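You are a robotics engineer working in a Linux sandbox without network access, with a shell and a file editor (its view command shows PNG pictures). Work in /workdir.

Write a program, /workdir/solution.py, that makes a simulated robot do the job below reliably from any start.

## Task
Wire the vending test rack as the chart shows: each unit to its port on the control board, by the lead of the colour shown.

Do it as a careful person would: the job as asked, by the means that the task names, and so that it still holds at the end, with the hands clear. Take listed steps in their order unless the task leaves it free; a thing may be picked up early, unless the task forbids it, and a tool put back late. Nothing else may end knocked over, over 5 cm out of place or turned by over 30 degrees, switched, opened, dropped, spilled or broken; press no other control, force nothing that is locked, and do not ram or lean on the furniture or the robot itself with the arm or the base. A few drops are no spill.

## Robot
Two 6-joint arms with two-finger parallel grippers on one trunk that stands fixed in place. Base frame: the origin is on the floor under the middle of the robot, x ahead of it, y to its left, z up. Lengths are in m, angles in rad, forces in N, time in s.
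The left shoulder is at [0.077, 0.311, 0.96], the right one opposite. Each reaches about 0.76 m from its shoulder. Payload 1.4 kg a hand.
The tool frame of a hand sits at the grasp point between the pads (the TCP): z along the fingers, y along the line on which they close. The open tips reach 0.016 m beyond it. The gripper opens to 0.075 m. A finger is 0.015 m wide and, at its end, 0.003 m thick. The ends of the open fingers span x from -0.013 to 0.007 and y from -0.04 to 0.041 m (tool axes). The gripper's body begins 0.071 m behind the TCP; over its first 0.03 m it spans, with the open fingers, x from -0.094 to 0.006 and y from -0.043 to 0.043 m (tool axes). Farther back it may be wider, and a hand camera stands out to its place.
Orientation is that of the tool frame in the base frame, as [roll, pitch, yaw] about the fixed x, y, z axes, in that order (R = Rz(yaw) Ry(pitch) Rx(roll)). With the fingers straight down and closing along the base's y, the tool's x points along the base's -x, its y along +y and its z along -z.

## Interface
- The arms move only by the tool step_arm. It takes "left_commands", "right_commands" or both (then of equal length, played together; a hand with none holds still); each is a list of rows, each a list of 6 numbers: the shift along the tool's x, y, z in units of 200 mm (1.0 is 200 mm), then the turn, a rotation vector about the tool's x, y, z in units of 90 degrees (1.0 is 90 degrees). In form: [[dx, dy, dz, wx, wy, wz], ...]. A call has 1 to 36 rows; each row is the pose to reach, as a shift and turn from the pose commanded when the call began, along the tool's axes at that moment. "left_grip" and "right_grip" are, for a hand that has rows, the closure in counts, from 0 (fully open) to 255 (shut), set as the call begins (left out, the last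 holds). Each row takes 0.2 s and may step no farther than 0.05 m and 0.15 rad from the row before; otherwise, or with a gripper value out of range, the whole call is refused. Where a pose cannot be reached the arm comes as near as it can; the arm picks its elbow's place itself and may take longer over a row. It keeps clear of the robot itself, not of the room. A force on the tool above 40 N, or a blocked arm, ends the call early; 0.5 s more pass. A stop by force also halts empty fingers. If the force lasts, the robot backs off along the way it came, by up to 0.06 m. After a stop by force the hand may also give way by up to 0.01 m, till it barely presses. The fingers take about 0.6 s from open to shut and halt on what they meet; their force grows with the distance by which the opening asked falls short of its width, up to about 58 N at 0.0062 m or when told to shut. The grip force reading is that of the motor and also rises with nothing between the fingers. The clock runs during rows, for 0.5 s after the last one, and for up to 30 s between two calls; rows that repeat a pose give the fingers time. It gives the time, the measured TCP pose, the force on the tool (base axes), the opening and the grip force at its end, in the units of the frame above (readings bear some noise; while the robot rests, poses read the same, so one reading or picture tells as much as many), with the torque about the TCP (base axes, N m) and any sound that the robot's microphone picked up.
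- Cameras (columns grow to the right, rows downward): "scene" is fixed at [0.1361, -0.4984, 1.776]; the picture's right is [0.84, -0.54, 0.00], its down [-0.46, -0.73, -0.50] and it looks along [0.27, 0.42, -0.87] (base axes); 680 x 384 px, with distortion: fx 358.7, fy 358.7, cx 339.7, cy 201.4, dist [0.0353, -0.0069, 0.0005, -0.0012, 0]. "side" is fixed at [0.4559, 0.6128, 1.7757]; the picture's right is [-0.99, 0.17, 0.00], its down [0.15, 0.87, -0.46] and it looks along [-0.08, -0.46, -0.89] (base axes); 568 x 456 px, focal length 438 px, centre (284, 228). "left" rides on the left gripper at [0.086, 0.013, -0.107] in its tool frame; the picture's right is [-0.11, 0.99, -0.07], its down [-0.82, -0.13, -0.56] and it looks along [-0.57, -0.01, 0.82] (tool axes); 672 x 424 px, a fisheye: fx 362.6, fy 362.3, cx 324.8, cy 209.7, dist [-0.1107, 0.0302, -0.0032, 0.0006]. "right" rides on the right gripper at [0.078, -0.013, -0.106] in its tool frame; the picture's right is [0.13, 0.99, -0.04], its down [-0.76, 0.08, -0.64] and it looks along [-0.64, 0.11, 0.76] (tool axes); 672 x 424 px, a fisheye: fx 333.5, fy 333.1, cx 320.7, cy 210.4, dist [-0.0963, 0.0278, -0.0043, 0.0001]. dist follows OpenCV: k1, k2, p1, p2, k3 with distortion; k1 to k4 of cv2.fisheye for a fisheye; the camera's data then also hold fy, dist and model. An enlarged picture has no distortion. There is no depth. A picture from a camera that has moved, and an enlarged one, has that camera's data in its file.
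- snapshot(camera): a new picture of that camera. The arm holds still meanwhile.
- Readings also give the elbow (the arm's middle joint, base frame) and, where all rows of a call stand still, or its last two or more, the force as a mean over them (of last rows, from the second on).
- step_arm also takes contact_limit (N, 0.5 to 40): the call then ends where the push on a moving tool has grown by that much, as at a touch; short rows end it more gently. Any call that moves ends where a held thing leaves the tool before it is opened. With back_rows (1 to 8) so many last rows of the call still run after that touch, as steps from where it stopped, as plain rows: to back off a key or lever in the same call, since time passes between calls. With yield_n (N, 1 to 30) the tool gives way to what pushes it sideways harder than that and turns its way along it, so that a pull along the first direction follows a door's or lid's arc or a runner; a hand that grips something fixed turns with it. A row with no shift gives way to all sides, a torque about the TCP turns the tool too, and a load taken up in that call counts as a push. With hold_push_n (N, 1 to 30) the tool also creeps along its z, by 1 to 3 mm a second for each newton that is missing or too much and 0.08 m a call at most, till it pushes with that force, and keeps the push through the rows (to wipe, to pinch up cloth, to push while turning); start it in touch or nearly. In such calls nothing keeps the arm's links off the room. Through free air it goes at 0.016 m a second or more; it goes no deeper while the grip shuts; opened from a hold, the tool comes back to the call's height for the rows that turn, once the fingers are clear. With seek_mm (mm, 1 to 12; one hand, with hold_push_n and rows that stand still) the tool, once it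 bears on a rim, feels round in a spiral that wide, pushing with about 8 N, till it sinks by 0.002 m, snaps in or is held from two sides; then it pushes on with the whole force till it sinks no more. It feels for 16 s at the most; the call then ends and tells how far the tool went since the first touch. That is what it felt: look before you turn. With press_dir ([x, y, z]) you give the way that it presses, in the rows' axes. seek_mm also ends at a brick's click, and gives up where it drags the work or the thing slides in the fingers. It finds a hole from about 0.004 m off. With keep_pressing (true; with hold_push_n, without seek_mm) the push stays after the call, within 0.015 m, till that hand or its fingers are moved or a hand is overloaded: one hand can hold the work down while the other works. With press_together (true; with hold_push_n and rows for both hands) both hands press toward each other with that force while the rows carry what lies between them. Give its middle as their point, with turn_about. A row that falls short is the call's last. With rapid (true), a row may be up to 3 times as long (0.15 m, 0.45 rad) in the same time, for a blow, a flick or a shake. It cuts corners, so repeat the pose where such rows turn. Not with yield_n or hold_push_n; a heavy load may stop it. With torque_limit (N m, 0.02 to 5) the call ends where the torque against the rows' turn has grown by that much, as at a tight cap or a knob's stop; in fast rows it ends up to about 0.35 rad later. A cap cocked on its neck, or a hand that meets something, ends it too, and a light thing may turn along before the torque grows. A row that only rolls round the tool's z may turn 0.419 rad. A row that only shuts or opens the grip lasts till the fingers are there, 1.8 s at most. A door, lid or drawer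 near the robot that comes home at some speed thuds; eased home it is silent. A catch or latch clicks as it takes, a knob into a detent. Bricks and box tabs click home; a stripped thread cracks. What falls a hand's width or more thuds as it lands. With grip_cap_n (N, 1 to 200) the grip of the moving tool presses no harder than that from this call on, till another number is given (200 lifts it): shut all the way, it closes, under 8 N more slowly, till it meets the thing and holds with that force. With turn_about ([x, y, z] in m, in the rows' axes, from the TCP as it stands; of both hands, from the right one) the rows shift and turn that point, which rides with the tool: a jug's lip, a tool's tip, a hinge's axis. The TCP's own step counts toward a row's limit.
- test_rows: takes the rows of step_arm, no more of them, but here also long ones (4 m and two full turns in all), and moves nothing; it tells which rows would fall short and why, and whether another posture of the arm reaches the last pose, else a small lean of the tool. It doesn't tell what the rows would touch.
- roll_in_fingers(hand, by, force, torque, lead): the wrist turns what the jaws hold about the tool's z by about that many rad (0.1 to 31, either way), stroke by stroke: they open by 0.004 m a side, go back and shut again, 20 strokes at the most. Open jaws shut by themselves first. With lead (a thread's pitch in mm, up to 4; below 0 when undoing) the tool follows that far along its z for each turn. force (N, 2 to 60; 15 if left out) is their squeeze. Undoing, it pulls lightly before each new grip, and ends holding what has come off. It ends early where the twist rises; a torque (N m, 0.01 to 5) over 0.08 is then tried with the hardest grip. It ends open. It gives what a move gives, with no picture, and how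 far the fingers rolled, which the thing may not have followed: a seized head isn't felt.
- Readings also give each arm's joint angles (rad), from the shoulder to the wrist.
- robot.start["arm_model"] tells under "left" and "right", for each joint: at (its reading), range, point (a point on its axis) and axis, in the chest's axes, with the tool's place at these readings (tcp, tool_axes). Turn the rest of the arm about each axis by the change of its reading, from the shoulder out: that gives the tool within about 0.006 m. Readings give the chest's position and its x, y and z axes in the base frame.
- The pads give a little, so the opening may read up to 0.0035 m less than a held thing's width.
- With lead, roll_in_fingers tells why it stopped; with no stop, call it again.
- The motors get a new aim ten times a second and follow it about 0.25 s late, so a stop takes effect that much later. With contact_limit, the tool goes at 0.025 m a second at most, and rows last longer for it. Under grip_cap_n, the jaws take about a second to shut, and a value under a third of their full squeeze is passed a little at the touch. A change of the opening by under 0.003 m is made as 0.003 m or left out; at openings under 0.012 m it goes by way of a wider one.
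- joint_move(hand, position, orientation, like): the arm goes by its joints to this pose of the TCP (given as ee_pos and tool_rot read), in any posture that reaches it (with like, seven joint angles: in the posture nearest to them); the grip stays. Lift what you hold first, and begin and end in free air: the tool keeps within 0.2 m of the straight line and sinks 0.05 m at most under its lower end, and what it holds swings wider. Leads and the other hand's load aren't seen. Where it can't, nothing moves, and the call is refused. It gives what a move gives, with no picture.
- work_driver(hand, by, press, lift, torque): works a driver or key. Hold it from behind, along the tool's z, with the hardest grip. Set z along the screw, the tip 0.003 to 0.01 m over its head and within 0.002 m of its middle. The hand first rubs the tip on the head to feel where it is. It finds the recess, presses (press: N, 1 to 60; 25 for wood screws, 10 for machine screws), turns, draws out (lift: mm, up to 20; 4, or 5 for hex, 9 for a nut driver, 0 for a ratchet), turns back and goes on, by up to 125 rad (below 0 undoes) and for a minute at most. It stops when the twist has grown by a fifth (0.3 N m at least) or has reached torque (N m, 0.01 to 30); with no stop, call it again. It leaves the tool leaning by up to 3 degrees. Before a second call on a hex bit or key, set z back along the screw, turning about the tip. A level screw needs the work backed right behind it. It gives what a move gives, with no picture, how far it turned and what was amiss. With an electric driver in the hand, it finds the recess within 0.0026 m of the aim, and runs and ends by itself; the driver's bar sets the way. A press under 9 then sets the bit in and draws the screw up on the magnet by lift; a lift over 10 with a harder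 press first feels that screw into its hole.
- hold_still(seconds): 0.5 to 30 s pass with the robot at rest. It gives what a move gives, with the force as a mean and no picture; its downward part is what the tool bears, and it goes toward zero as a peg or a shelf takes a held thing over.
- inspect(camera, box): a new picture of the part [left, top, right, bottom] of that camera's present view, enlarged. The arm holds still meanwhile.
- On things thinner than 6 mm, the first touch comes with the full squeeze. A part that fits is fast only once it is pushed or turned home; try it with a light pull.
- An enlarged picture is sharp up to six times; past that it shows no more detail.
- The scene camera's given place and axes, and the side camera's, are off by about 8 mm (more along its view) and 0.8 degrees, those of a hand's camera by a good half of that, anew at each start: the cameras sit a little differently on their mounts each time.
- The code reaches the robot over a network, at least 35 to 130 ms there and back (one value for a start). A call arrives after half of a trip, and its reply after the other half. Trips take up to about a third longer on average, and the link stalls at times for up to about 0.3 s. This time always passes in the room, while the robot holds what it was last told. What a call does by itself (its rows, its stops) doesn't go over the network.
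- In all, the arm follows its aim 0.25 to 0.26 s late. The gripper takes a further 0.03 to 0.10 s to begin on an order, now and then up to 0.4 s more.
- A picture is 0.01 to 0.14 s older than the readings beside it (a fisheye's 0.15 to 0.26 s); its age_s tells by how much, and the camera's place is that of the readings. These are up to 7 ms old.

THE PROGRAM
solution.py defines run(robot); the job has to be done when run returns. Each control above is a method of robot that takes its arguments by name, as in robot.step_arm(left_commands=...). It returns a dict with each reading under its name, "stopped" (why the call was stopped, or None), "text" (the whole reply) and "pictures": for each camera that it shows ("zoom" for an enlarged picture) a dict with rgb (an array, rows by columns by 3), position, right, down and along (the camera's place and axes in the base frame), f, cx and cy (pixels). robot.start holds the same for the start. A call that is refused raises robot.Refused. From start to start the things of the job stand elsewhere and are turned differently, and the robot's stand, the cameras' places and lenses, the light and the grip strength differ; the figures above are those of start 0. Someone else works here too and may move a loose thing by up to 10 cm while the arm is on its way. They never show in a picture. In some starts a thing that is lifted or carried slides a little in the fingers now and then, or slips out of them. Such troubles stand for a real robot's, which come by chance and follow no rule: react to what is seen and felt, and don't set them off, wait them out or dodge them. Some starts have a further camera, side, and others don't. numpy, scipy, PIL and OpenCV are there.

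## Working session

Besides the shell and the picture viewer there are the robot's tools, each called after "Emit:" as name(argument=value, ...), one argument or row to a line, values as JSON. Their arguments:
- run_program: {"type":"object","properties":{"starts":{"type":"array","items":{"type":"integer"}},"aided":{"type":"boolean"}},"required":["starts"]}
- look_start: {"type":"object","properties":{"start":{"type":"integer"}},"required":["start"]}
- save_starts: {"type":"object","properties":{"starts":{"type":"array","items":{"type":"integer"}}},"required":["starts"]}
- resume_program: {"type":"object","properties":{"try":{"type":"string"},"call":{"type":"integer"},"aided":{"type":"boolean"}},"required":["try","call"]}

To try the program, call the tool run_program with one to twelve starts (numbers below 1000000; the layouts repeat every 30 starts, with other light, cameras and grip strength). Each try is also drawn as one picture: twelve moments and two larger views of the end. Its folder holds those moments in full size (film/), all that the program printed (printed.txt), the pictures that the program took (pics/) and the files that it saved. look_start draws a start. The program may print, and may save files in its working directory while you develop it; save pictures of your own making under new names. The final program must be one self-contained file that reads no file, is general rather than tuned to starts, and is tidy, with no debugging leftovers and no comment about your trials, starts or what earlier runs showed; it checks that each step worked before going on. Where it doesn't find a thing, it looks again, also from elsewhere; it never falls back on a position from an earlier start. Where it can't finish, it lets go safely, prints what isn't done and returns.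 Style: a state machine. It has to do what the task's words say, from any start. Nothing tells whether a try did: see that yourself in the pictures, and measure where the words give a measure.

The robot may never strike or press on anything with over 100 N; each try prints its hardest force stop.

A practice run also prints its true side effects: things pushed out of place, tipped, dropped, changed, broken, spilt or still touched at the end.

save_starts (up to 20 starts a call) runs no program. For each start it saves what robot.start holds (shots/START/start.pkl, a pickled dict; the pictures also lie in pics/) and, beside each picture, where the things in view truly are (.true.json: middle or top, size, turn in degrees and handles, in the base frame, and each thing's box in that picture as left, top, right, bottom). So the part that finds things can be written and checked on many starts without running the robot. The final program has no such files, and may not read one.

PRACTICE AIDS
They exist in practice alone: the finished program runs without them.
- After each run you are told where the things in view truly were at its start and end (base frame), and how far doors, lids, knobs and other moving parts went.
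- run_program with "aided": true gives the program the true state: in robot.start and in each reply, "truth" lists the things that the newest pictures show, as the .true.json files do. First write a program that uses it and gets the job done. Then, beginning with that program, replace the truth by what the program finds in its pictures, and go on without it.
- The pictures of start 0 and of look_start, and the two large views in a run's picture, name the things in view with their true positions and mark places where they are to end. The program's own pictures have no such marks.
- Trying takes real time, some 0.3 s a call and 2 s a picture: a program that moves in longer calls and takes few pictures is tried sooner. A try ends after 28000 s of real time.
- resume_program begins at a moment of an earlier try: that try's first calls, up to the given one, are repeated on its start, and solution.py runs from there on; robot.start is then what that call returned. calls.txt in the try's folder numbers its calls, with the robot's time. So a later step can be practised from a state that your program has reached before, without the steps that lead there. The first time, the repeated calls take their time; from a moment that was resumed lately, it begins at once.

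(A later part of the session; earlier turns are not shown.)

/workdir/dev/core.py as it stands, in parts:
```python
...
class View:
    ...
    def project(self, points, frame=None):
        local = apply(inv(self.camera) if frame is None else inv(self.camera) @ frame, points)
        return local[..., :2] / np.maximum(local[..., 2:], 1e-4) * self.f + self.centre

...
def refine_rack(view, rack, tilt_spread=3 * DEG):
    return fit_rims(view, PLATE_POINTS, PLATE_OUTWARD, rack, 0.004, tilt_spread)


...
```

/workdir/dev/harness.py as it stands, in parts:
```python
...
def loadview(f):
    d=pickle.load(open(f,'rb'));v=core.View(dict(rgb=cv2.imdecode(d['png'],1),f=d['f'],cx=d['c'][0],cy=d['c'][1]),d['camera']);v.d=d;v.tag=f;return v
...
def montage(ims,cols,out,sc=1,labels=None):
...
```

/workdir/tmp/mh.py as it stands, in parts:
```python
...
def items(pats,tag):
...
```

```bash
cd /workdir && cat dev/p3_chart.py; cat dev/dbg.py dev/harness.py dev/exp.py
```

```text
# ---------------------------------------------------------------------------------------------- chart and table

UNITS = ("COINS", "KEYPAD", "BILLS", "DISPLAY", "MOTOR")
PORTS = ("A", "B", "C", "D", "E")
INKS = {"yellow": (1.0, 0.9, 0.3), "blue": (0.3, 0.48, 0.92), "green": (0.3, 0.68, 0.42), "white": (1.0, 1.0, 1.0),
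        "red": (0.86, 0.3, 0.24)}
CHART_FACE = pose([-0.085, 0, 0], rot([0, 30 * DEG, 0]))
CHART_SHEET = np.array([[[0, -0.21, 0], [0.006, 0.21, 0.307]]])
CHART_ROWS = 0.229 - 0.038 * np.arange(5)
UNIT_BOXES = [((0.1348, z), (0.0583, 0.016)) for z in CHART_ROWS]
PORT_BOXES = [((-0.1578, z), (0.0248, 0.016)) for z in CHART_ROWS]
BARS = [((-0.028, z - 0.009), (0.08, 0.003)) for z in CHART_ROWS]
BOX_POINTS, BOX_OUTWARD = rims(UNIT_BOXES + PORT_BOXES)


def find_chart(view):
    """The pose of the chart's face, found by its dark boxes, or None."""
    pale = np.log(cv2.GaussianBlur(paleness(view), (0, 0), 2.0) + 8)
    places = np.mgrid[0.15:0.37:0.008, -0.2:0.25:0.008, 0:1].reshape(3, -1).T
    guesses = []
    for heading in np.arange(-24, 25, 3) * DEG:
        face = level([0, 0, 0], heading) @ CHART_FACE
        inner, outer = (view.project(apply(face, BOX_POINTS + side * BOX_OUTWARD)[1::3] + places[:, None])
                        for side in (-0.003, 0.003))
        scores = (np.clip(sample(pale, outer) - sample(pale, inner), -0.5, 0.5) * view.holds(outer)).sum(1)
        guesses.append((scores.max(), shifted(face, places[np.argmax(scores)])))
    fits = [fit_rims(view, BOX_POINTS, -BOX_OUTWARD, guess, 0.006, 3 * DEG)
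            for _, guess in sorted(guesses, key=lambda guess: -guess[0])[:4]]
    face, matched = max(fits, key=lambda fit: fit[1].sum())
    return face if matched.mean() > 0.6 else None


def cut_out(view, face, rectangle, inset=0.0):
    """An upright picture of a rectangle on a flat face."""
    (y, z), (half_y, half_z) = rectangle[0], np.subtract(rectangle[1], inset)
    zs, ys = np.mgrid[z + half_z:z - half_z:-0.0005, y + half_y:y - half_y:-0.0005]
    return sample(view.rgb, view.project(np.stack([0 * ys, ys, zs], -1), face))


def lettering(ink, letters):
    """Light lettering, cropped and scaled to a pattern that can be compared."""
    left, top, width, height = cv2.boundingRect((ink >= np.percentile(ink, [20, 99]).mean()).astype(np.uint8))
    pattern = cv2.resize(ink[top:top + height, left:left + width], (16 * letters, 20), interpolation=cv2.INTER_AREA)
    pattern = cv2.GaussianBlur(pattern, (0, 0), 1.2)
    return unit((pattern - pattern.mean()).ravel())


def typeset(word):
    glyphs = []
    for letter in word:
        glyph = np.zeros((90, 90), np.uint8)
        cv2.putText(glyph, letter, (8, 76), cv2.FONT_HERSHEY_SIMPLEX, 2.6, 255, 11)
        glyphs += [glyph[:, glyph.any(0)], np.zeros((90, 8), np.uint8)]
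    return np.hstack(glyphs).astype(np.float32)


def assign(likeness, names, least):
    """A different name for each row, or None if one of them is too unlike its row."""
    rows, columns = linear_sum_assignment(-np.array(likeness))
    return [names[column] for column in columns] if np.array(likeness)[rows, columns].min() > least else None


def read_words(view, face, boxes, words):
    inks = [cut_out(view, face, box, 0.0015).mean(-1) for box in boxes]
    return assign([[lettering(ink, len(word)) @ lettering(typeset(word), len(word)) for word in words]
                   for ink in inks], words, 0.38)


def read_chart(view, face):
    """The chart's rows as (unit, colour, port), or None if they cannot all be read."""
    bars = np.array([np.median(cut_out(view, face, bar), (0, 1)) for bar in BARS])
    paper = np.percentile(cut_out(view, face, ((-0.028, 0.153), (0.08, 0.09))), 80, (0, 1))
    columns = (read_words(view, face, UNIT_BOXES, UNITS),
               assign(-norm(bars[:, None] / paper - list(INKS.values())), list(INKS), -0.35),
               read_words(view, face, PORT_BOXES, PORTS))
    if None in columns or any((a in ROUND_SOCKETS) != (b in ROUND_SOCKETS) for a, _, b in zip(*columns)):
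        return None
    return list(zip(*columns))


def find_table(views):
    """The middle and the radius of the round table, whose top is warmer in colour than the floor."""
    grid = np.moveaxis(np.mgrid[-0.6:1.3:0.005, -1:1:0.005, 0:1][..., 0], 0, -1)
    slope = np.zeros(grid.shape[:2] + (2,), np.float32)
    for view in views:
        pixels = view.project(grid)
        warmth = cv2.GaussianBlur(sample(view.tint("table"), pixels), (0, 0), 1.5)
        slope += np.stack(np.gradient(warmth), -1) * ndimage.minimum_filter(view.holds(pixels), 7)[..., None]
    turns = np.linspace(0, 2 * np.pi, 90, endpoint=False)
    spokes = np.stack([np.cos(turns), np.sin(turns)], 1)
    best = np.array([0.35, 0.0, 0.6])
    for span, step in (([0.2, 0.24, 0.12], 0.015), ([0.015] * 3, 0.003)):
        circles = best + np.array(list(itertools.product(*[np.arange(-reach, reach + 1e-6, step) for reach in span])))
        edge = (circles[:, None, :2] + circles[:, None, 2:] * spokes - grid[0, 0, :2]) / 0.005
        best = circles[np.argmin((sample(slope, edge[..., ::-1]) * spokes).sum((1, 2)))]
    return best[:2], best[2]


from harness import *
import core,functools,traceback
from core import *
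from exp import true_rack,true_plugs
def fmt(x):
    if isinstance(x,np.ndarray) and x.shape==(4,4): return show(x)
    if isinstance(x,(tuple,list)): return '('+', '.join(map(fmt,x))+')'
    if isinstance(x,(float,np.floating)): return '%.2f'%x
    if isinstance(x,Grasp): return f'twist {show(x.twist)[10:]} hold {show(x.hold)} open {x.opening:.3f} plug {show(x.plug)}'
    return str(x)
def spy(cls,name,extra=lambda s,*a:''):
    f=getattr(cls,name)
    @functools.wraps(f)
    def g(s,*a,**k):
        r=f(s,*a,**k);print('     ',name,fmt(r),extra(s,*a));return r
    setattr(cls,name,g)
spy(Hand,'confirm');spy(Hand,'plan_grasp');spy(Hand,'in_socket');spy(Hand,'measure_hold',lambda s,*a:f'w {s.width} {fmt(s.hold)}')
spy(Arm,'centre_camera',lambda s,*a:np.round((s.mount-s.given_mount)[:3,3]*1e3,1));spy(Arm,'calibrate',lambda s,*a:fmt(inv(s.base)))
spy(Job,'sight_rack',lambda s:'' if s.hand.hold is None else f'tip {np.round((apply(s.hand.held,s.lead.shape.tip)-(seat(s.socket)[:3,3]*[0,1,1] if s.socket else 0))*1e3,1)} {fmt(s.hand.held)}')
spy(Hand,'press',lambda s,p,f:f'F {f} {s.heard} read {np.round(s.force,1)} enc {fmt(s.held)} w {s.width}')
_d=Arm.drive
def drive(s,*a,**k):
    r=_d(s,*a,**k)
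    if r or s.heard: print('      !!',s.name,r,s.heard,fmt(s.tool),np.round(s.force,1))
    return r
Arm.drive=drive
def save(job,state):
    os.makedirs('st',exist_ok=True);robot=job.hands[0].robot
    for h in job.hands:h.robot=None
    pickle.dump((job,state.__name__),open(f'st/{robot.n:04d}.pkl','wb'))
    for h in job.hands:h.robot=robot
def loop(job,state,stop=lambda job,state:False):
    robot=job.hands[0].robot;t0=time.time();last=-1
    while state and not stop(job,state):
        tr=''
        if robot.rack and job.lead: tr=fmt(true_plugs(robot.truth,job.lead.colour,true_rack([robot.rack])))
        print(f'[{robot.n}] t={robot.clock:.0f} rt={time.time()-t0:.0f}',state.__name__.upper(),job.lead and job.lead.colour,job.socket,tr if state.__name__ in('plan','enter','choose_lead','release') else '')
        if robot.n!=last: save(job,state)
        last=robot.n
        try: state=state()
        except Exception: traceback.print_exc(file=sys.stdout);break
    print('END',sorted(job.scene.filled),len(job.scene.filled))
def run(robot,stop=lambda job,state:False):
    sys.stdout=open('out.txt','w',1)
    job=Job(Proxy(robot));loop(job,job.calibrate,stop)
def restore(robot,run,n):
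    sys.stdout=open('out.txt','w',1)
    job,name=pickle.load(open(f'/workdir/runs/{run}/st/{n:04d}.pkl','rb'));robot=Proxy(robot,n)
    for h in job.hands:h.robot=robot
    return job,getattr(job,name,None)
import sys,pickle,time,os,json,numpy as np,cv2
sys.path.insert(0,'/workdir/dev')
import core
np.set_printoptions(precision=4,suppress=True,linewidth=170)
class Proxy:
    def __init__(s,robot,n=0):
        s.r=robot;s.clock=0;s.start=robot.start;s.Refused=robot.Refused;s.n=n;s.truth=robot.start.get('truth');s.log=open('log.pkl','wb');s.last=None;s.rack=([t for t in s.truth or [] if 'rack' in t['name']]+[None])[0]
    def __getattr__(s,name):
        def f(**k):
            t=time.time();o=getattr(s.r,name)(**k);s.n+=1;s.last=o;s.clock=o.get('clock',s.clock)
            if o.get('truth'):
                s.truth=o['truth']
                for u in s.truth:
                    if 'rack' in u['name']: s.rack=u
            pickle.dump((s.n,name,k,{a:b for a,b in o.items() if a!='pictures'},time.time()-t),s.log);s.log.flush()
            return o
        return f
_look=core.Arm.picture
def look(self,*a,**k):
    v=_look(self,*a,**k);os.makedirs('v',exist_ok=True)
    fr=sys._getframe(1)
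    while fr.f_code.co_name in('look','close_up'):fr=fr.f_back
    tag=fr.f_code.co_name
    v.tag=f'{self.robot.n:04d}_{self.name[0]}_{tag}'
    pickle.dump(dict(png=cv2.imencode('.png',v.rgb.astype(np.uint8))[1],f=v.f,c=v.centre,camera=v.camera,tool=self.tool,reading=self.reading,mount=self.mount,width=self.width,base=self.base,angles=self.angles,truth=self.robot.last.get('truth')),open(f'v/{v.tag}.pkl','wb'))
    return v
core.Arm.picture=look
def loadview(f):
    d=pickle.load(open(f,'rb'));v=core.View(dict(rgb=cv2.imdecode(d['png'],1),f=d['f'],cx=d['c'][0],cy=d['c'][1]),d['camera']);v.d=d;v.tag=f;return v
def loadlog(run):
    L=[];f=open(run+'/log.pkl','rb')
    while 1:
        try:L.append(pickle.load(f))
        except Exception: return L
def montage(ims,cols,out,sc=1,labels=None):
    ims=[cv2.resize(np.clip(i,0,255).astype(np.uint8),None,fx=sc,fy=sc,interpolation=cv2.INTER_AREA if sc<1 else cv2.INTER_CUBIC) for i in ims]
    H=max(i.shape[0] for i in ims);W=max(i.shape[1] for i in ims);M=np.zeros((H*((len(ims)+cols-1)//cols),W*cols,3),np.uint8)
    for k,i in enumerate(ims):
        if i.ndim==2:i=np.dstack([i]*3)
        if labels:
            cv2.putText(i,str(labels[k]),(3,14),0,.5,(0,0,0),3);cv2.putText(i,str(labels[k]),(3,14),0,.5,(0,255,255),1)
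        M[k//cols*H:k//cols*H+i.shape[0],k%cols*W:k%cols*W+i.shape[1]]=i
    cv2.imwrite(out,M[:,:,::-1])
def show(T): return f"{np.round(T[:3,3]*1000,1)} rpy{np.round(np.degrees(core.Rotation.from_matrix(T[:3,:3]).as_euler('xyz')),1)}"
def crop(v,P,shape,size=330,half=.03,col=(0,255,0),others=()):
    c=v.project(P[:3,3]);k=size/(2*half*v.scale(P[:3,3]))
    M=np.array([[-k,0,size/2+k*c[0]],[0,-k,size/2+k*c[1]]])
    im=np.clip(cv2.warpAffine(v.rgb,M,(size,size),flags=cv2.INTER_CUBIC),0,255).astype(np.uint8)
    for T,cl in [(P,col)]+list(others):
        for p in core.plug_outline(v,shape,T)[1]:
            q=M@np.r_[p,1];cv2.circle(im,(int(q[0]*16),int(q[1]*16)),12,cl,-1,cv2.LINE_AA,4)
    return im

def save_arms(arms,*extra,name='arms.pkl'):
    robot=arms[0].robot
    for a in arms: a.robot=None
    pickle.dump((arms,robot.n,extra),open(name,'wb'));print('saved at call',robot.n)
    for a in arms: a.robot=robot
def load_arms(robot,run,name='arms.pkl'):
    arms,n,extra=pickle.load(open(f'/workdir/runs/{run}/{name}','rb'));robot=Proxy(robot,n)
    for a in arms: a.robot=robot
    return (robot,arms)+tuple(extra)
from harness import *
from core import *
import surv
def true_rack(tr):
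    t=[t for t in tr if 'rack' in t['name']][0]
    return level(np.r_[t['centre'][:2],t['foot_top_z'][0]],(t['yaw']+90)*DEG)@pose([-.05,0,0])
def true_plugs(tr,col,R):
    out=[]
    for t in tr:
        if t['name']==col+' plug':
            out.append(inv(R)@level(t['centre'],(t['yaw']+90)*DEG)@pose(rotation=rot([0,(t['tilt']-90)*DEG,0])))
    return sorted(out,key=lambda T:-T[1,3])
def settle(a,T,n=2):
    for k in range(n):
        s,t=difference(a.tool,T)
        A=a.aim
        a.move(pose(A[:3,3]+s,rot(t)@A[:3,:3]),rest=1)
def measure(a,col,shape,P,reach=.012,spread=np.r_[.02,.02,.02,.3,.3,.3]):
    v=a.look(P[:3,3],.25);sc,Q=match_plug(v,col,shape,[P],reach);Q,q=fit_plug(v,col,shape,Q,P,spread);print('fit',round(sc,2),round(q,2),show(Q));return Q
def pick(a,col,shape,P,G):
    T=P@G
    a.move(shifted(T,[0,0,.045]),rest=1)
    P=measure(a,col,shape,P);P=level(P[:3,3],heading_of(P));T=P@G
    a.move(shifted(T,[0,0,.02]),step=.015,rest=1,width=.04)
    s,t=difference(a.tool,a.aim)
    a.move(pose(T[:3,3]+s,rot(t)@T[:3,:3]),step=.015,rest=1);print('at',show(inv(T)@a.tool),a.force)
    a.move(a.aim,rest=3,width=0);print(a.width,a.force)
    return measure(a,col,shape,a.tool@inv(G))
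def run(robot):
    sys.stdout=open('out.txt','w',1)
    robot=Proxy(robot)
    arms=[Arm(robot,n) for n in ('left','right')]
    surv.park(arms[1]);a=arms[0];surv.calib(a)
    a.move(pose([-.1,.14,.2],tool_axes(0,10*DEG)),rest=1)
    a.look([-.08,.1,0],.8)
    R=true_rack(robot.truth);P=true_plugs(robot.truth,'blue',R)[0];print(show(P))
    G=pose([-.004,0,.011],tool_axes(0,40*DEG))
    P=pick(a,'blue',FLAT,P,G);G=inv(P)@a.tool;print('G',show(G))
    S=pose([-.013,SOCKETS['KEYPAD'],SOCKET_HEIGHT])@G
    a.move(shifted(a.aim,[0,0,.03]),shifted(S,[-.025,0,0]),step=.02,rest=1)
    P=measure(a,'blue',FLAT,a.tool@inv(G));G=inv(P)@a.tool;print('G',show(G))
    for a in arms: a.robot=None
    pickle.dump((arms,R,G,robot.n),open('arms.pkl','wb'));print('calls',robot.n)
    for a in arms: a.robot=robot
    trial(arms[0],robot,R,G,'KEYPAD','blue',FLAT,0,0)
def trial(a,robot,R,G,sock,col,shape,dy,dz,forces=(2,4,6,8,10,12,15,18,21,24,27,30)):
    S=pose([-.013,SOCKETS[sock]+dy,SOCKET_HEIGHT+dz])@G
    def st(t=''):
        txt=[l for l in a.text.split('\n') if not l.startswith(('left','right','chest','clock'))]
        v=a.look(a.tool[:3,3],.7);r=track_rack(v)
        rk=[t for t in robot.truth if 'rack' in t['name']][0]
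        print(t,'cam',show(inv(r)@a.tool@inv(G)),'enc',show(a.tool@inv(G)),'true',show(true_plugs(robot.truth,col,R)[0]),np.round(a.force,1),rk['centre'],rk['yaw'],txt)
        return r
    a.move(shifted(S,[-.02,0,0]),rest=1);a.anchor(st())
    settle(a,shifted(S,[-.016,0,0]),1);st()
    settle(a,shifted(S,[-.013,0,0]),1);st()
    for F in forces:
        x=(a.tool[0,3]-S[0,3])+.002
        q=a.solve([shifted(S,[x,0,0])])[0][0]
        q=q+a.leverage(q,[0,SOCKETS[sock],SOCKET_HEIGHT])@[F,0,0]/STIFFNESS
        s=a.drive([(q+a.command)/2,q,q]);st(f'F{F} {s}')
```

View /workdir/tmp/lay.png

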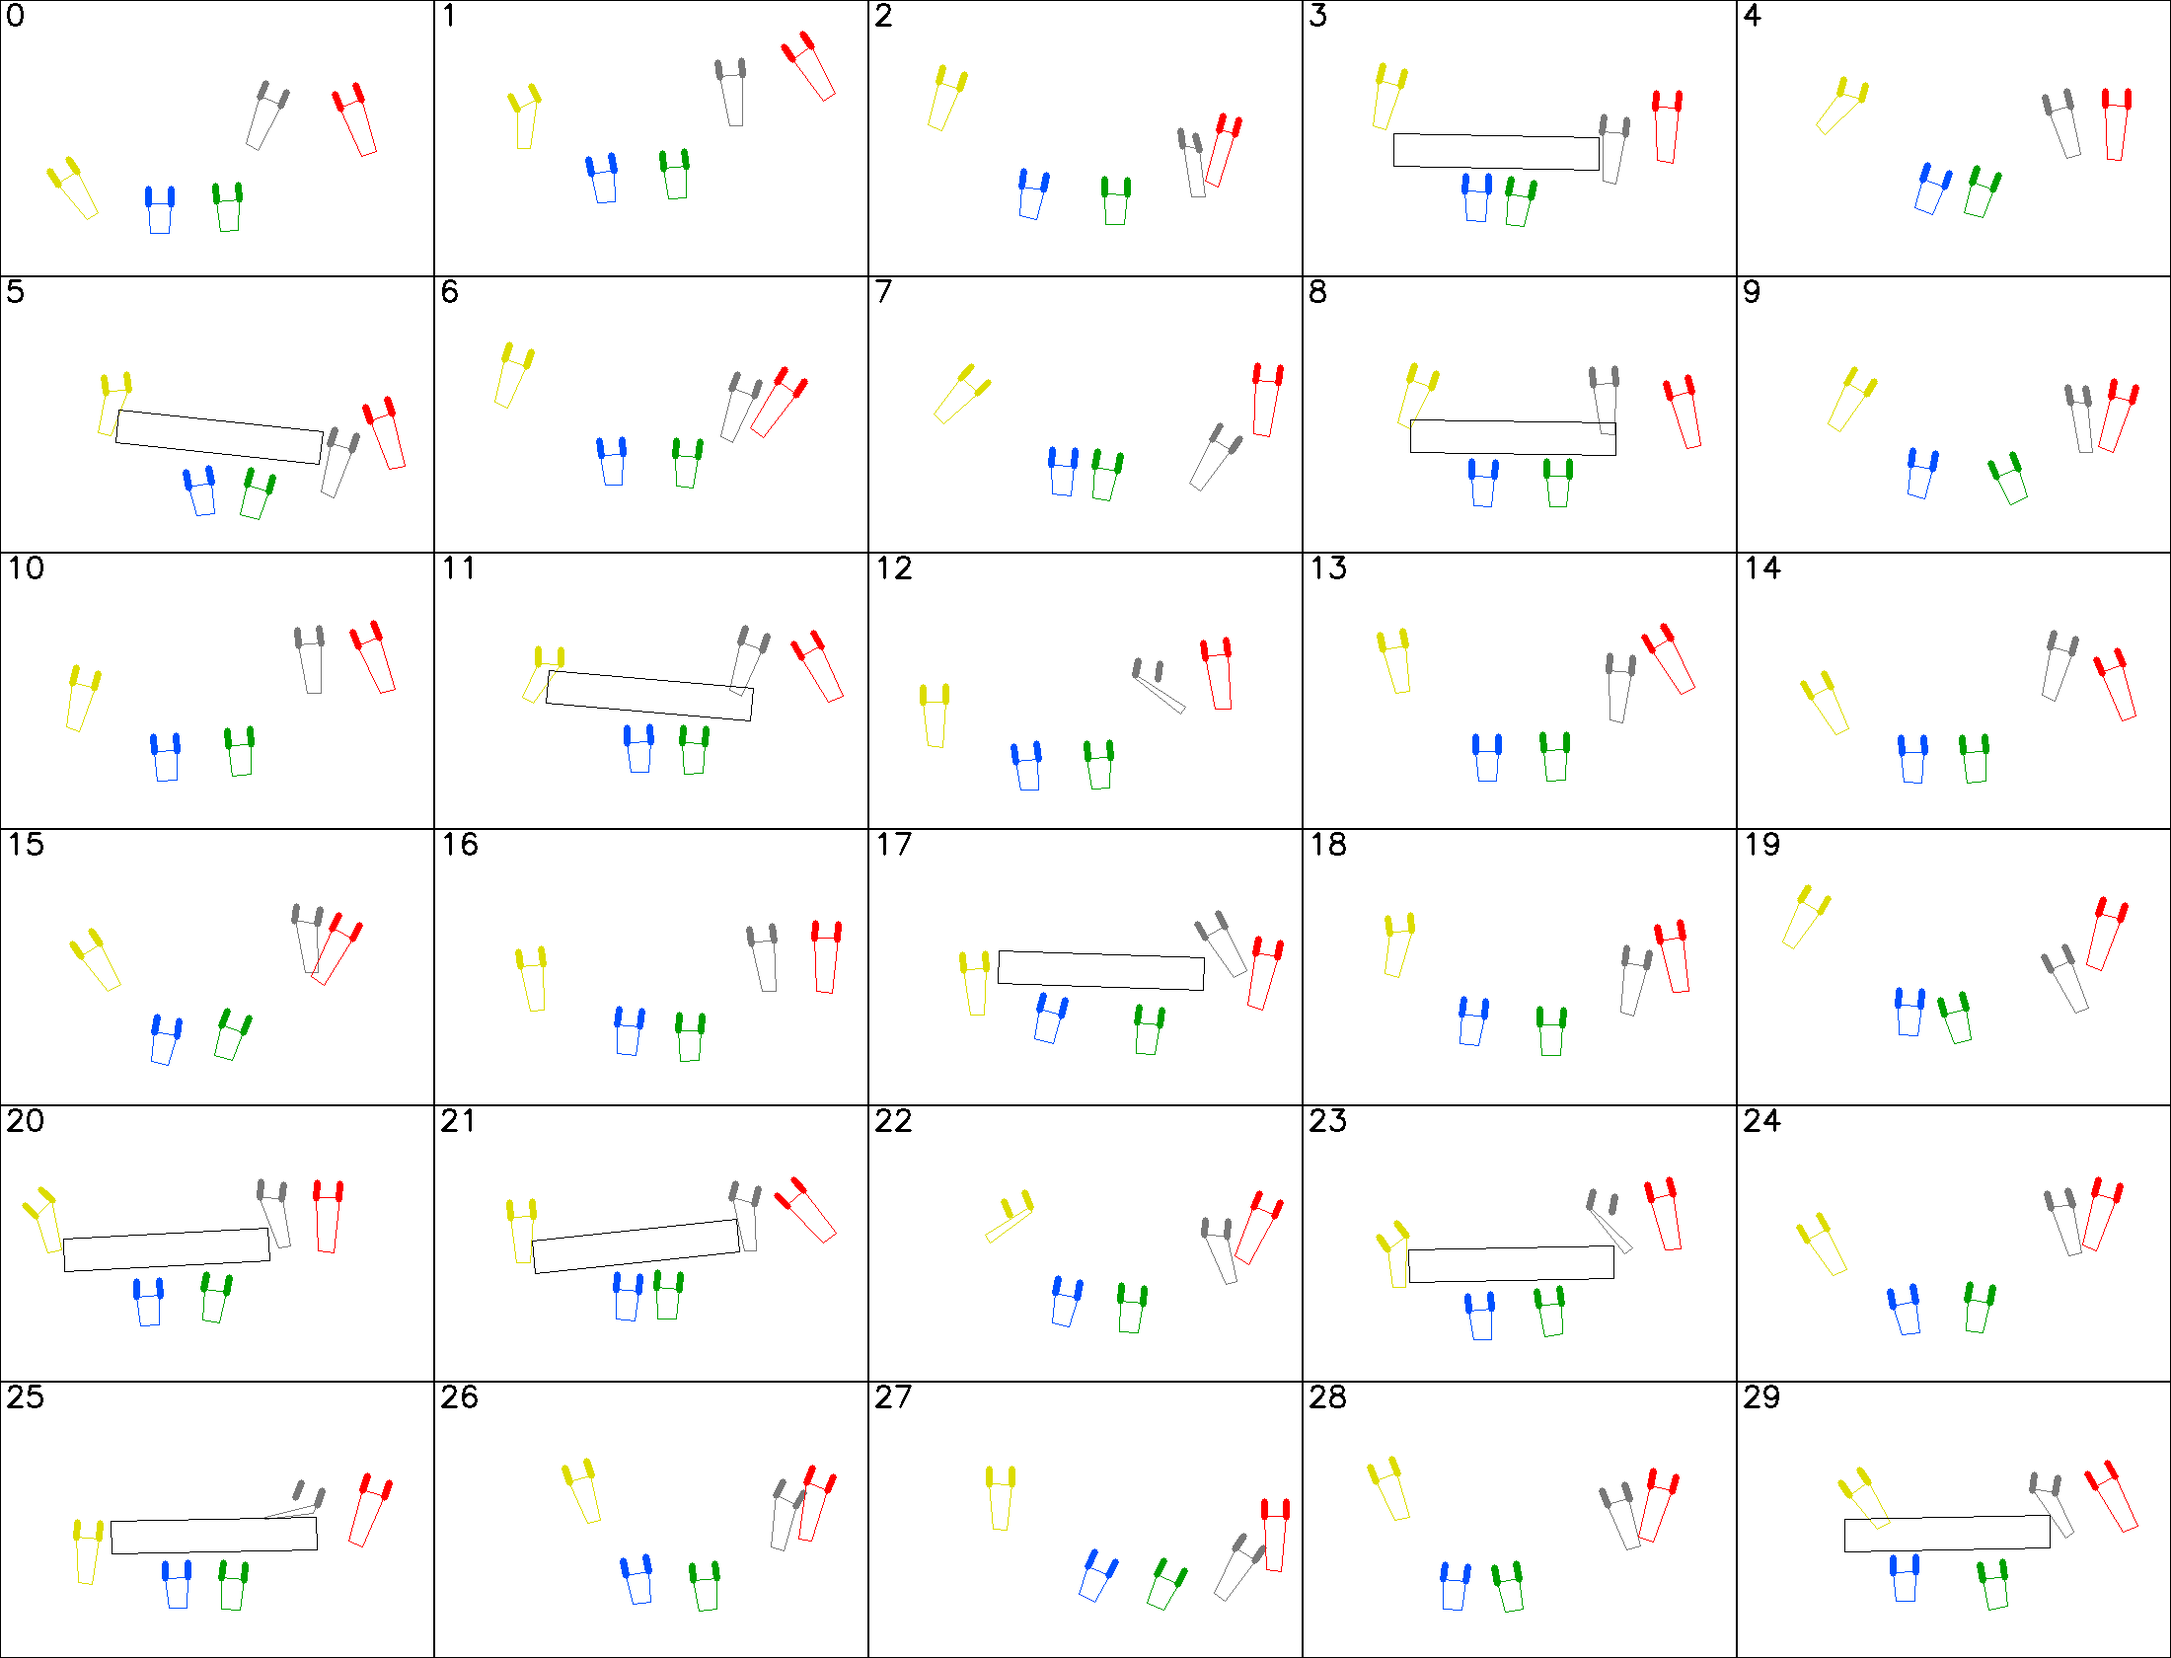

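```bash
cd /workdir && cat tmp/mh.py tmp/mh2.py tmp/sum.py tmp/ins.py tmp/rk.py tmp/det.py; ls runs/022_start2 | head -20; ls runs/022_start2/v | sed 's/.*_[lr]_//' | sort | uniq -c
```

```text
# collects in-hand views with truth -> tmp/mh.pkl
import sys,glob,re; sys.path.insert(0,'/workdir/dev')
from exp import *
def states(d):
    return [(int(m[1]),m[2],m[3],m[4]) for m in (re.match(r'\[(\d+)\] t=\d+ rt=\d+ (\w+) (\w+) (\w+)',l) for l in open(d+'/out.txt')) if m]
def items(pats,tag):
  for p in pats:
    for d in sorted(glob.glob(f'/workdir/runs/{p}*')):
        S=states(d);R=None
        for f in sorted(glob.glob(d+'/v/*.pkl')):
            if R is None:
                try:R=true_rack(pickle.load(open(f,'rb'))['truth'])
                except (IndexError,TypeError):pass
            if tag in f:
                n=int(os.path.basename(f)[:4]);st=[s for s in S if s[0]<n][-1];yield d,n,st,R,f
SH=dict(yellow=FLAT,blue=FLAT,green=FLAT,white=ROUND,red=ROUND)
if __name__=='__main__':
    ims=[];lab=[];cnt={}
    for d,n,st,R,f in items(sys.argv[1:],'measure_hold'):
        v=loadview(f);c=st[2];T=true_plugs(v.d['truth'],c,R);tool=v.d['tool']
        if v.d['width']<.005 or not T:continue
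        cnt[d,c]=cnt.get((d,c),0)+1
        if cnt[d,c]>(7 if c in('white',) else 3 if c!='green' else 4):continue
        T=min(T,key=lambda T:norm((T-tool)[:3,3]));E=tool@inv(hold_at(40*DEG))
        lean=np.degrees(np.arcsin(T[:3,0]@tool[:3,2]))
        ims.append(crop(v,E,SH[c],190,.024));lab.append(f'{d.split("start")[1]} {n} {st[1][0]} L{lean:.0f}')
    montage(ims,10,'/workdir/tmp/a.png',1,lab)
import sys; sys.path.insert(0,'/workdir/tmp')
from mh import *
ims=[];lab=[];cnt={}
for d,n,st,R,f in items(sys.argv[1:],'measure_hold'):
    v=loadview(f);c=st[2];T=true_plugs(v.d['truth'],c,R);tool=v.d['tool']
    if v.d['width']<.005 or not T:continue
    cnt[d,c]=cnt.get((d,c),0)+1
    if cnt[d,c]>(7 if c in('white',) else 3 if c!='green' else 4):continue
    T=min(T,key=lambda T:norm((T-tool)[:3,3]))
    if st[1]=='PICK':L=np.arccos(-tool[2,2])
    E=tool@inv(pose([-.004,0,.011],tool_axes(0,L)))
    t=time.time();P,q=held_plug(v,c,SH[c],E);H=inv(P)@tool;t=time.time()-t
    lean=np.degrees(np.arcsin(P[:3,0]@tool[:3,2]))
    ims.append(crop(v,P,SH[c],190,.016));lab.append(f'{d.split("start")[1]} {n} {st[1][0]} {lean:.0f} {q:.2f}')
    print(lab[-1],c,'fill %.2f'%filling(v,c,SH[c],P),show(H),'pitch %.1f true %.0f'%(np.degrees(np.arcsin(P[2,0])),abs(np.degrees(np.arcsin(T[2,0])))),np.round((P-T)[:3,3]*1e3,1) if st[1]=='ALIGN' else '')
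print(t);montage(ims,10,'/workdir/tmp/a.png',1,lab)
import sys,re,glob
ab=dict(CHOOSE_LEAD='',LOCATE='l',PLAN='',PICK='P',CARRY='c',ALIGN='a',ENTER='e',PUSH='u',RELEASE='R',HOIST='H',LAY_DOWN='L',RECOVER='X')
for p in sys.argv[1:]:
  for d in sorted(glob.glob(f'/workdir/runs/{p}*'),key=lambda d:int(d.split('start')[1])):
    o='';col=None;last=''
    for l in open(d+'/out.txt'):
        m=re.match(r'\[(\d+)\] t=(\d+) rt=(\d+) (\w+) (\w+) (\w+)',l)
        if m:
            if m[4]=='LOCATE' and m[5]!=col: col=m[5];o+=f'\n    {col}@{m[1]}:'
            o+=(' ' if m[4]=='LOCATE' else '')+ab.get(m[4],f'<{m[4].lower()}>' if col else '');last=m[0]
            if m[4]=='RELEASE':o+=f'({m[6]},{F})'
        elif 'press' in l:
            if 'snap' in l:F=re.search(r' F (\S+)',l)[1]
        elif '!!' in l and ' None ' not in l:o+='!'
        elif 'plan_grasp None' in l:o+='-'
        elif 'measure_hold False' in l:o+='?'
        elif 'in_socket None' in l:o+='0'
        elif 'sight_rack False' in l:o+='#'
        elif 'centre_camera False' in l:o+=' nocentre'
        elif l.startswith('END') or 'Error' in l or 'Refused' in l:o+='\n    '+l.strip()[-70:]
        if m and m[4]=='ENTER':F='-'
    print(d.split('/')[-1],last,o)
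import sys,re,glob,numpy as np
nums=lambda s:[float(x) for x in re.findall(r'-?\d+\.\d*',s)]
rows=[]
for p in sys.argv[1:]:
  for d in sorted(glob.glob(f'/workdir/runs/{p}*')):
    for l in open(d+'/out.txt'):
        m=re.match(r'\[(\d+)\] t=(\d+) rt=(\d+) (\w+) (\w+) (\w+)',l)
        if 'measure_hold' in l:h=nums(l)
        if 'sight_rack True tip' in l:t=nums(l)
        if 'press None' in l:
            rd.append(-nums(l[l.index('read'):])[0])
            if 'snap' in l:F=re.search(r' F (\S+)',l)[1]
        if m and m[4]=='ENTER':F='-';rd=[];t0=t
        if m and m[4]=='RELEASE':
            tr=np.array(nums(l[m.end():])).reshape(-1,6);tr=tr[np.argmin(abs(tr[:,1]-t[4]))] if len(tr) else [0]*6
            rows.append(f"{m[6]:8}{d.split('start')[1]:>4} {m[1]:>4} hold {h[1]:5.1f} {h[3]:5.1f} {h[5]:5.1f} aim {t0[1]:4.1f} {t0[2]:4.1f} end tip {t[0]:5.1f} {t[1]:4.1f} {t[2]:4.1f} pitch {t[7]:4.1f} tcp {t[3]+h[1]:5.1f} true {tr[0]:5.1f} F {F:>2} rd {' '.join('%d'%x for x in rd[2:-3])}")
        if 'in_socket' in l and rows:rows[-1]+=' seen '+str((nums(l)+[None])[0])
print('\n'.join(sorted(rows)))
import sys,glob; sys.path.insert(0,'/workdir/dev')
from harness import *
for p in sys.argv[1:]:
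  for d in sorted(glob.glob(f'/workdir/runs/{p}*')):
    last=None;print(d.split('/')[-1],end=': ')
    for n,name,k,o,dt in loadlog(d):
        for t in o.get('truth') or []:
            if 'rack' in t['name']:
                c=(t['centre'][:2],t['yaw'],t['tilt'])
                if c!=last:print(n,*c,end=' | ')
                last=c
    print()
import sys,glob; sys.path.insert(0,'/workdir/dev')
from exp import *
def hidden(v,pl):
    c=v.camera[:3,3];d=(c-pl)[:,None];t=(RACK_PARTS.transpose(1,0,2)[:,None]-pl[:,None])/np.where(abs(d)<1e-9,1e-9,d)
    return (np.maximum(t.min(0).max(-1),0)<t.max(0).min(-1)).any(1)
import core;core.SURE=.33
SH=dict(yellow=FLAT,blue=FLAT,green=FLAT,white=ROUND,red=ROUND)
ims=[];lab=[];tr=[];good=[]
for s in sys.argv[1:]:
    R=None
    for f in sorted(glob.glob(f'/workdir/runs/009_start{s}/v/*.pkl')):
        try:R=true_rack(pickle.load(open(f,'rb'))['truth']);break
        except IndexError:pass
    fs=sorted(glob.glob(f'/workdir/runs/009_start{s}/v/*_run.pkl'))
    def L(f):
        v=loadview(f);v.camera=shifted(v.camera,[0,0,.008]);return v
    sc=Scene();sc.chart=find_chart(L(fs[1]));m,sc.table_radius=find_table([L(f) for f in fs]);sc.table_middle=np.r_[m,0];hidden=sc.hidden
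    for i,c in ((0,'blue'),(0,'white'),(2,'yellow'),(3,'yellow'),(4,'green'),(6,'white'),(7,'white'),(6,'red'),(7,'red')):
        v=loadview(fs[i]);v.camera=shifted(v.camera,[0,0,.008]);t0=time.time()
        F=find_plugs(v,c,SH[c],hidden);T=true_plugs(v.d['truth'],c,R);used=set()
        im=v.rgb.astype(np.uint8).copy()
        for P,q in F:
            d=[norm((P-t)[:2,3]) for t in T] or [1];k=int(np.argmin(d))
            if d[k]<.025 and abs(wrap(heading_of(P)-heading_of(T[k])))<.3 and (c in('white','red') or abs(P[2,2])>.8):
                used.add(k);good.append((q,c))
                if q<.62: ims.append(crop(v,P,SH[c],150));lab.append(f'{s} {i} {c[0]} {q:.2f}')
                for p in v.project(trace_cable(v,c,P)):cv2.circle(im,(int(p[0]),int(p[1])),3-k,(0,255*k,255),-1)
            elif q>.3: ims.append(crop(v,P,SH[c],150,col=(255,0,255)));lab.append(f'F {s} {i} {c[0]} {q:.2f}')
        for k,t in enumerate(T):
            if k not in used and v.holds(v.project(t[:3,3]),10) and not hidden(v,t[None,:3,3])[0] and i: ims.append(crop(v,t,SH[c],150,col=(0,0,255)));lab.append(f'M {s} {i} {c[0]}')
        if i in(3,7):tr.append(im[::-1,::-1])
for c in SH:print(c,np.round(np.percentile([q for q,k in good if k==c],[0,10,50,90]),2))
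print(time.time()-t0,len(ims))
montage(ims[:72],12,'/workdir/tmp/a.png',1,lab);montage(tr,6,'/workdir/tmp/b.png',.4)
calls.txt
film
film.png
log.pkl
out.txt
pics
printed.txt
solution.py
st
v
     10 calibrate.pkl
     56 confirm.pkl
      8 in_socket.pkl
     47 look_out.pkl
     21 measure_hold.pkl
     62 sight_rack.pkl
      1 study_chart.pkl
```

```bash
cd /workdir && python3 tmp/sum.py 022 | cut -c1-900 | head -60
```

```text
022_start2 [517] t=552 rt=934 FINISH red MOTOR 
    blue@37: lPcaeuR(KEYPAD,16)0 lPcaeu!R(A,-) l l
    green@150: lPcaeuR(E,13) lPcaeuR(BILLS,19)
    yellow@224: l--- l--- l---
    white@237: lPHcaeuR(C,16) lP? lP? lPcaeuR(DISPLAY,13)
    red@370: l--PHcL lPcaeuR(D,13) lPca#XL lPcae#uR(MOTOR,10)<finish>
    END ['A', 'BILLS', 'C', 'D', 'DISPLAY', 'E', 'MOTOR'] 7
022_start4 [866] t=926 rt=1455 FINISH red None 
    blue@37: lPcaeuR(KEYPAD,13) lPcaeuR(A,13)
    green@114: lPcaeuR(E,16) lPcaeaeaeu!#R(BILLS,-)0 l l
    yellow@260: l- l- lP? l--P?
    white@341: lP? lP lP? lP lP? lP? lP? lP? lP? lP lP? lP?
    red@486: lP? lP? lPHcaea!!ea!!#XL lPcL lP? lP!? lPcL lPcL lPcL lPcL lPcL lPcL<finish>
    END ['A', 'E', 'KEYPAD'] 3
022_start7 [1007] t=1163 rt=1811 FINISH red None 
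    blue@37: lPcaeuR(KEYPAD,16)0 lPcL lPcL lPcL lPcL lPcL lPcL lPcL lPcL lPcL lPcL lPcL
    green@400: lPcaeuR(BILLS,16) lPcaeuR(E,16)
    yellow@484: lPHcaeuR(B,13) l l l
    white@584: lPHca?XL lPcaeuR(C,13) lPcaeuR(DISPLAY,13)
    red@689: lPHcaeuR(D,10) lPca#XL lPca#XL lPca#XL lPca#XL lPca#XL lPca#XL lPca#XL lPca#XL lPca#XL lPca#XL lPca#XL<finish>
    END ['B', 'BILLS', 'C', 'D', 'DISPLAY', 'E'] 6
022_start17 [762] t=757 rt=1398 FINISH red MOTOR 
    blue@37: lPcaeuR(A,16) lPcaeuR(KEYPAD,16)0 l l--
    green@136: lPcaeuR(E,13) lPcaeuR(BILLS,13)
    yellow@212: lPHcaeuR(B,13) lPc#a#XL lPca#XL lPc#a#XL lPc#a#XL lPca#XL lPc#a#XL lPca#XL lPca#XL lPca#XL lPc#a#XL lPca#XL
    white@526: lPHcaeu!R(C,-)0 lPcaeuR(C,16) lPcaeuR(DISPLAY,16)
    red@667: lPHcaeuR(D,13) lPcaeuR(MOTOR,19)<finish>
    END ['A', 'B', 'BILLS', 'C', 'D', 'DISPLAY', 'E', 'MOTOR'] 8
```

```bash
cd /workdir && cat > tmp/sr.py <<'E'
import sys; sys.path.insert(0,'/workdir/tmp')
from mh import *
ims=[];lab=[];cnt={}
for d,n,st,R,f in items(sys.argv[1:],'sight_rack'):
    key=(d,st[3],st[1]=='RELEASE');cnt[key]=cnt.get(key,0)+1
    if st[3] not in('COINS','MOTOR','KEYPAD') or cnt[key]>1:continue
    v=loadview(f);r,m=refine_rack(v,np.eye(4));im=v.rgb.astype(np.uint8).copy()
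    for p,k in zip(v.project(PLATE_POINTS,r),m):cv2.circle(im,(int(p[0]),int(p[1])),2,(0,255,0) if k else (255,0,0),-1)
    ims.append(im[::-1,::-1]);lab.append(f'{d[-2:]} {n} {st[3]} {m.reshape(10,-1).sum(1)}')
print(v.rgb.shape,v.f)
montage(ims[:15],5,'/workdir/tmp/a.png',.5,lab)
E
python3 tmp/sr.py 022
```

```text
(672, 672, 3) 446.6
```

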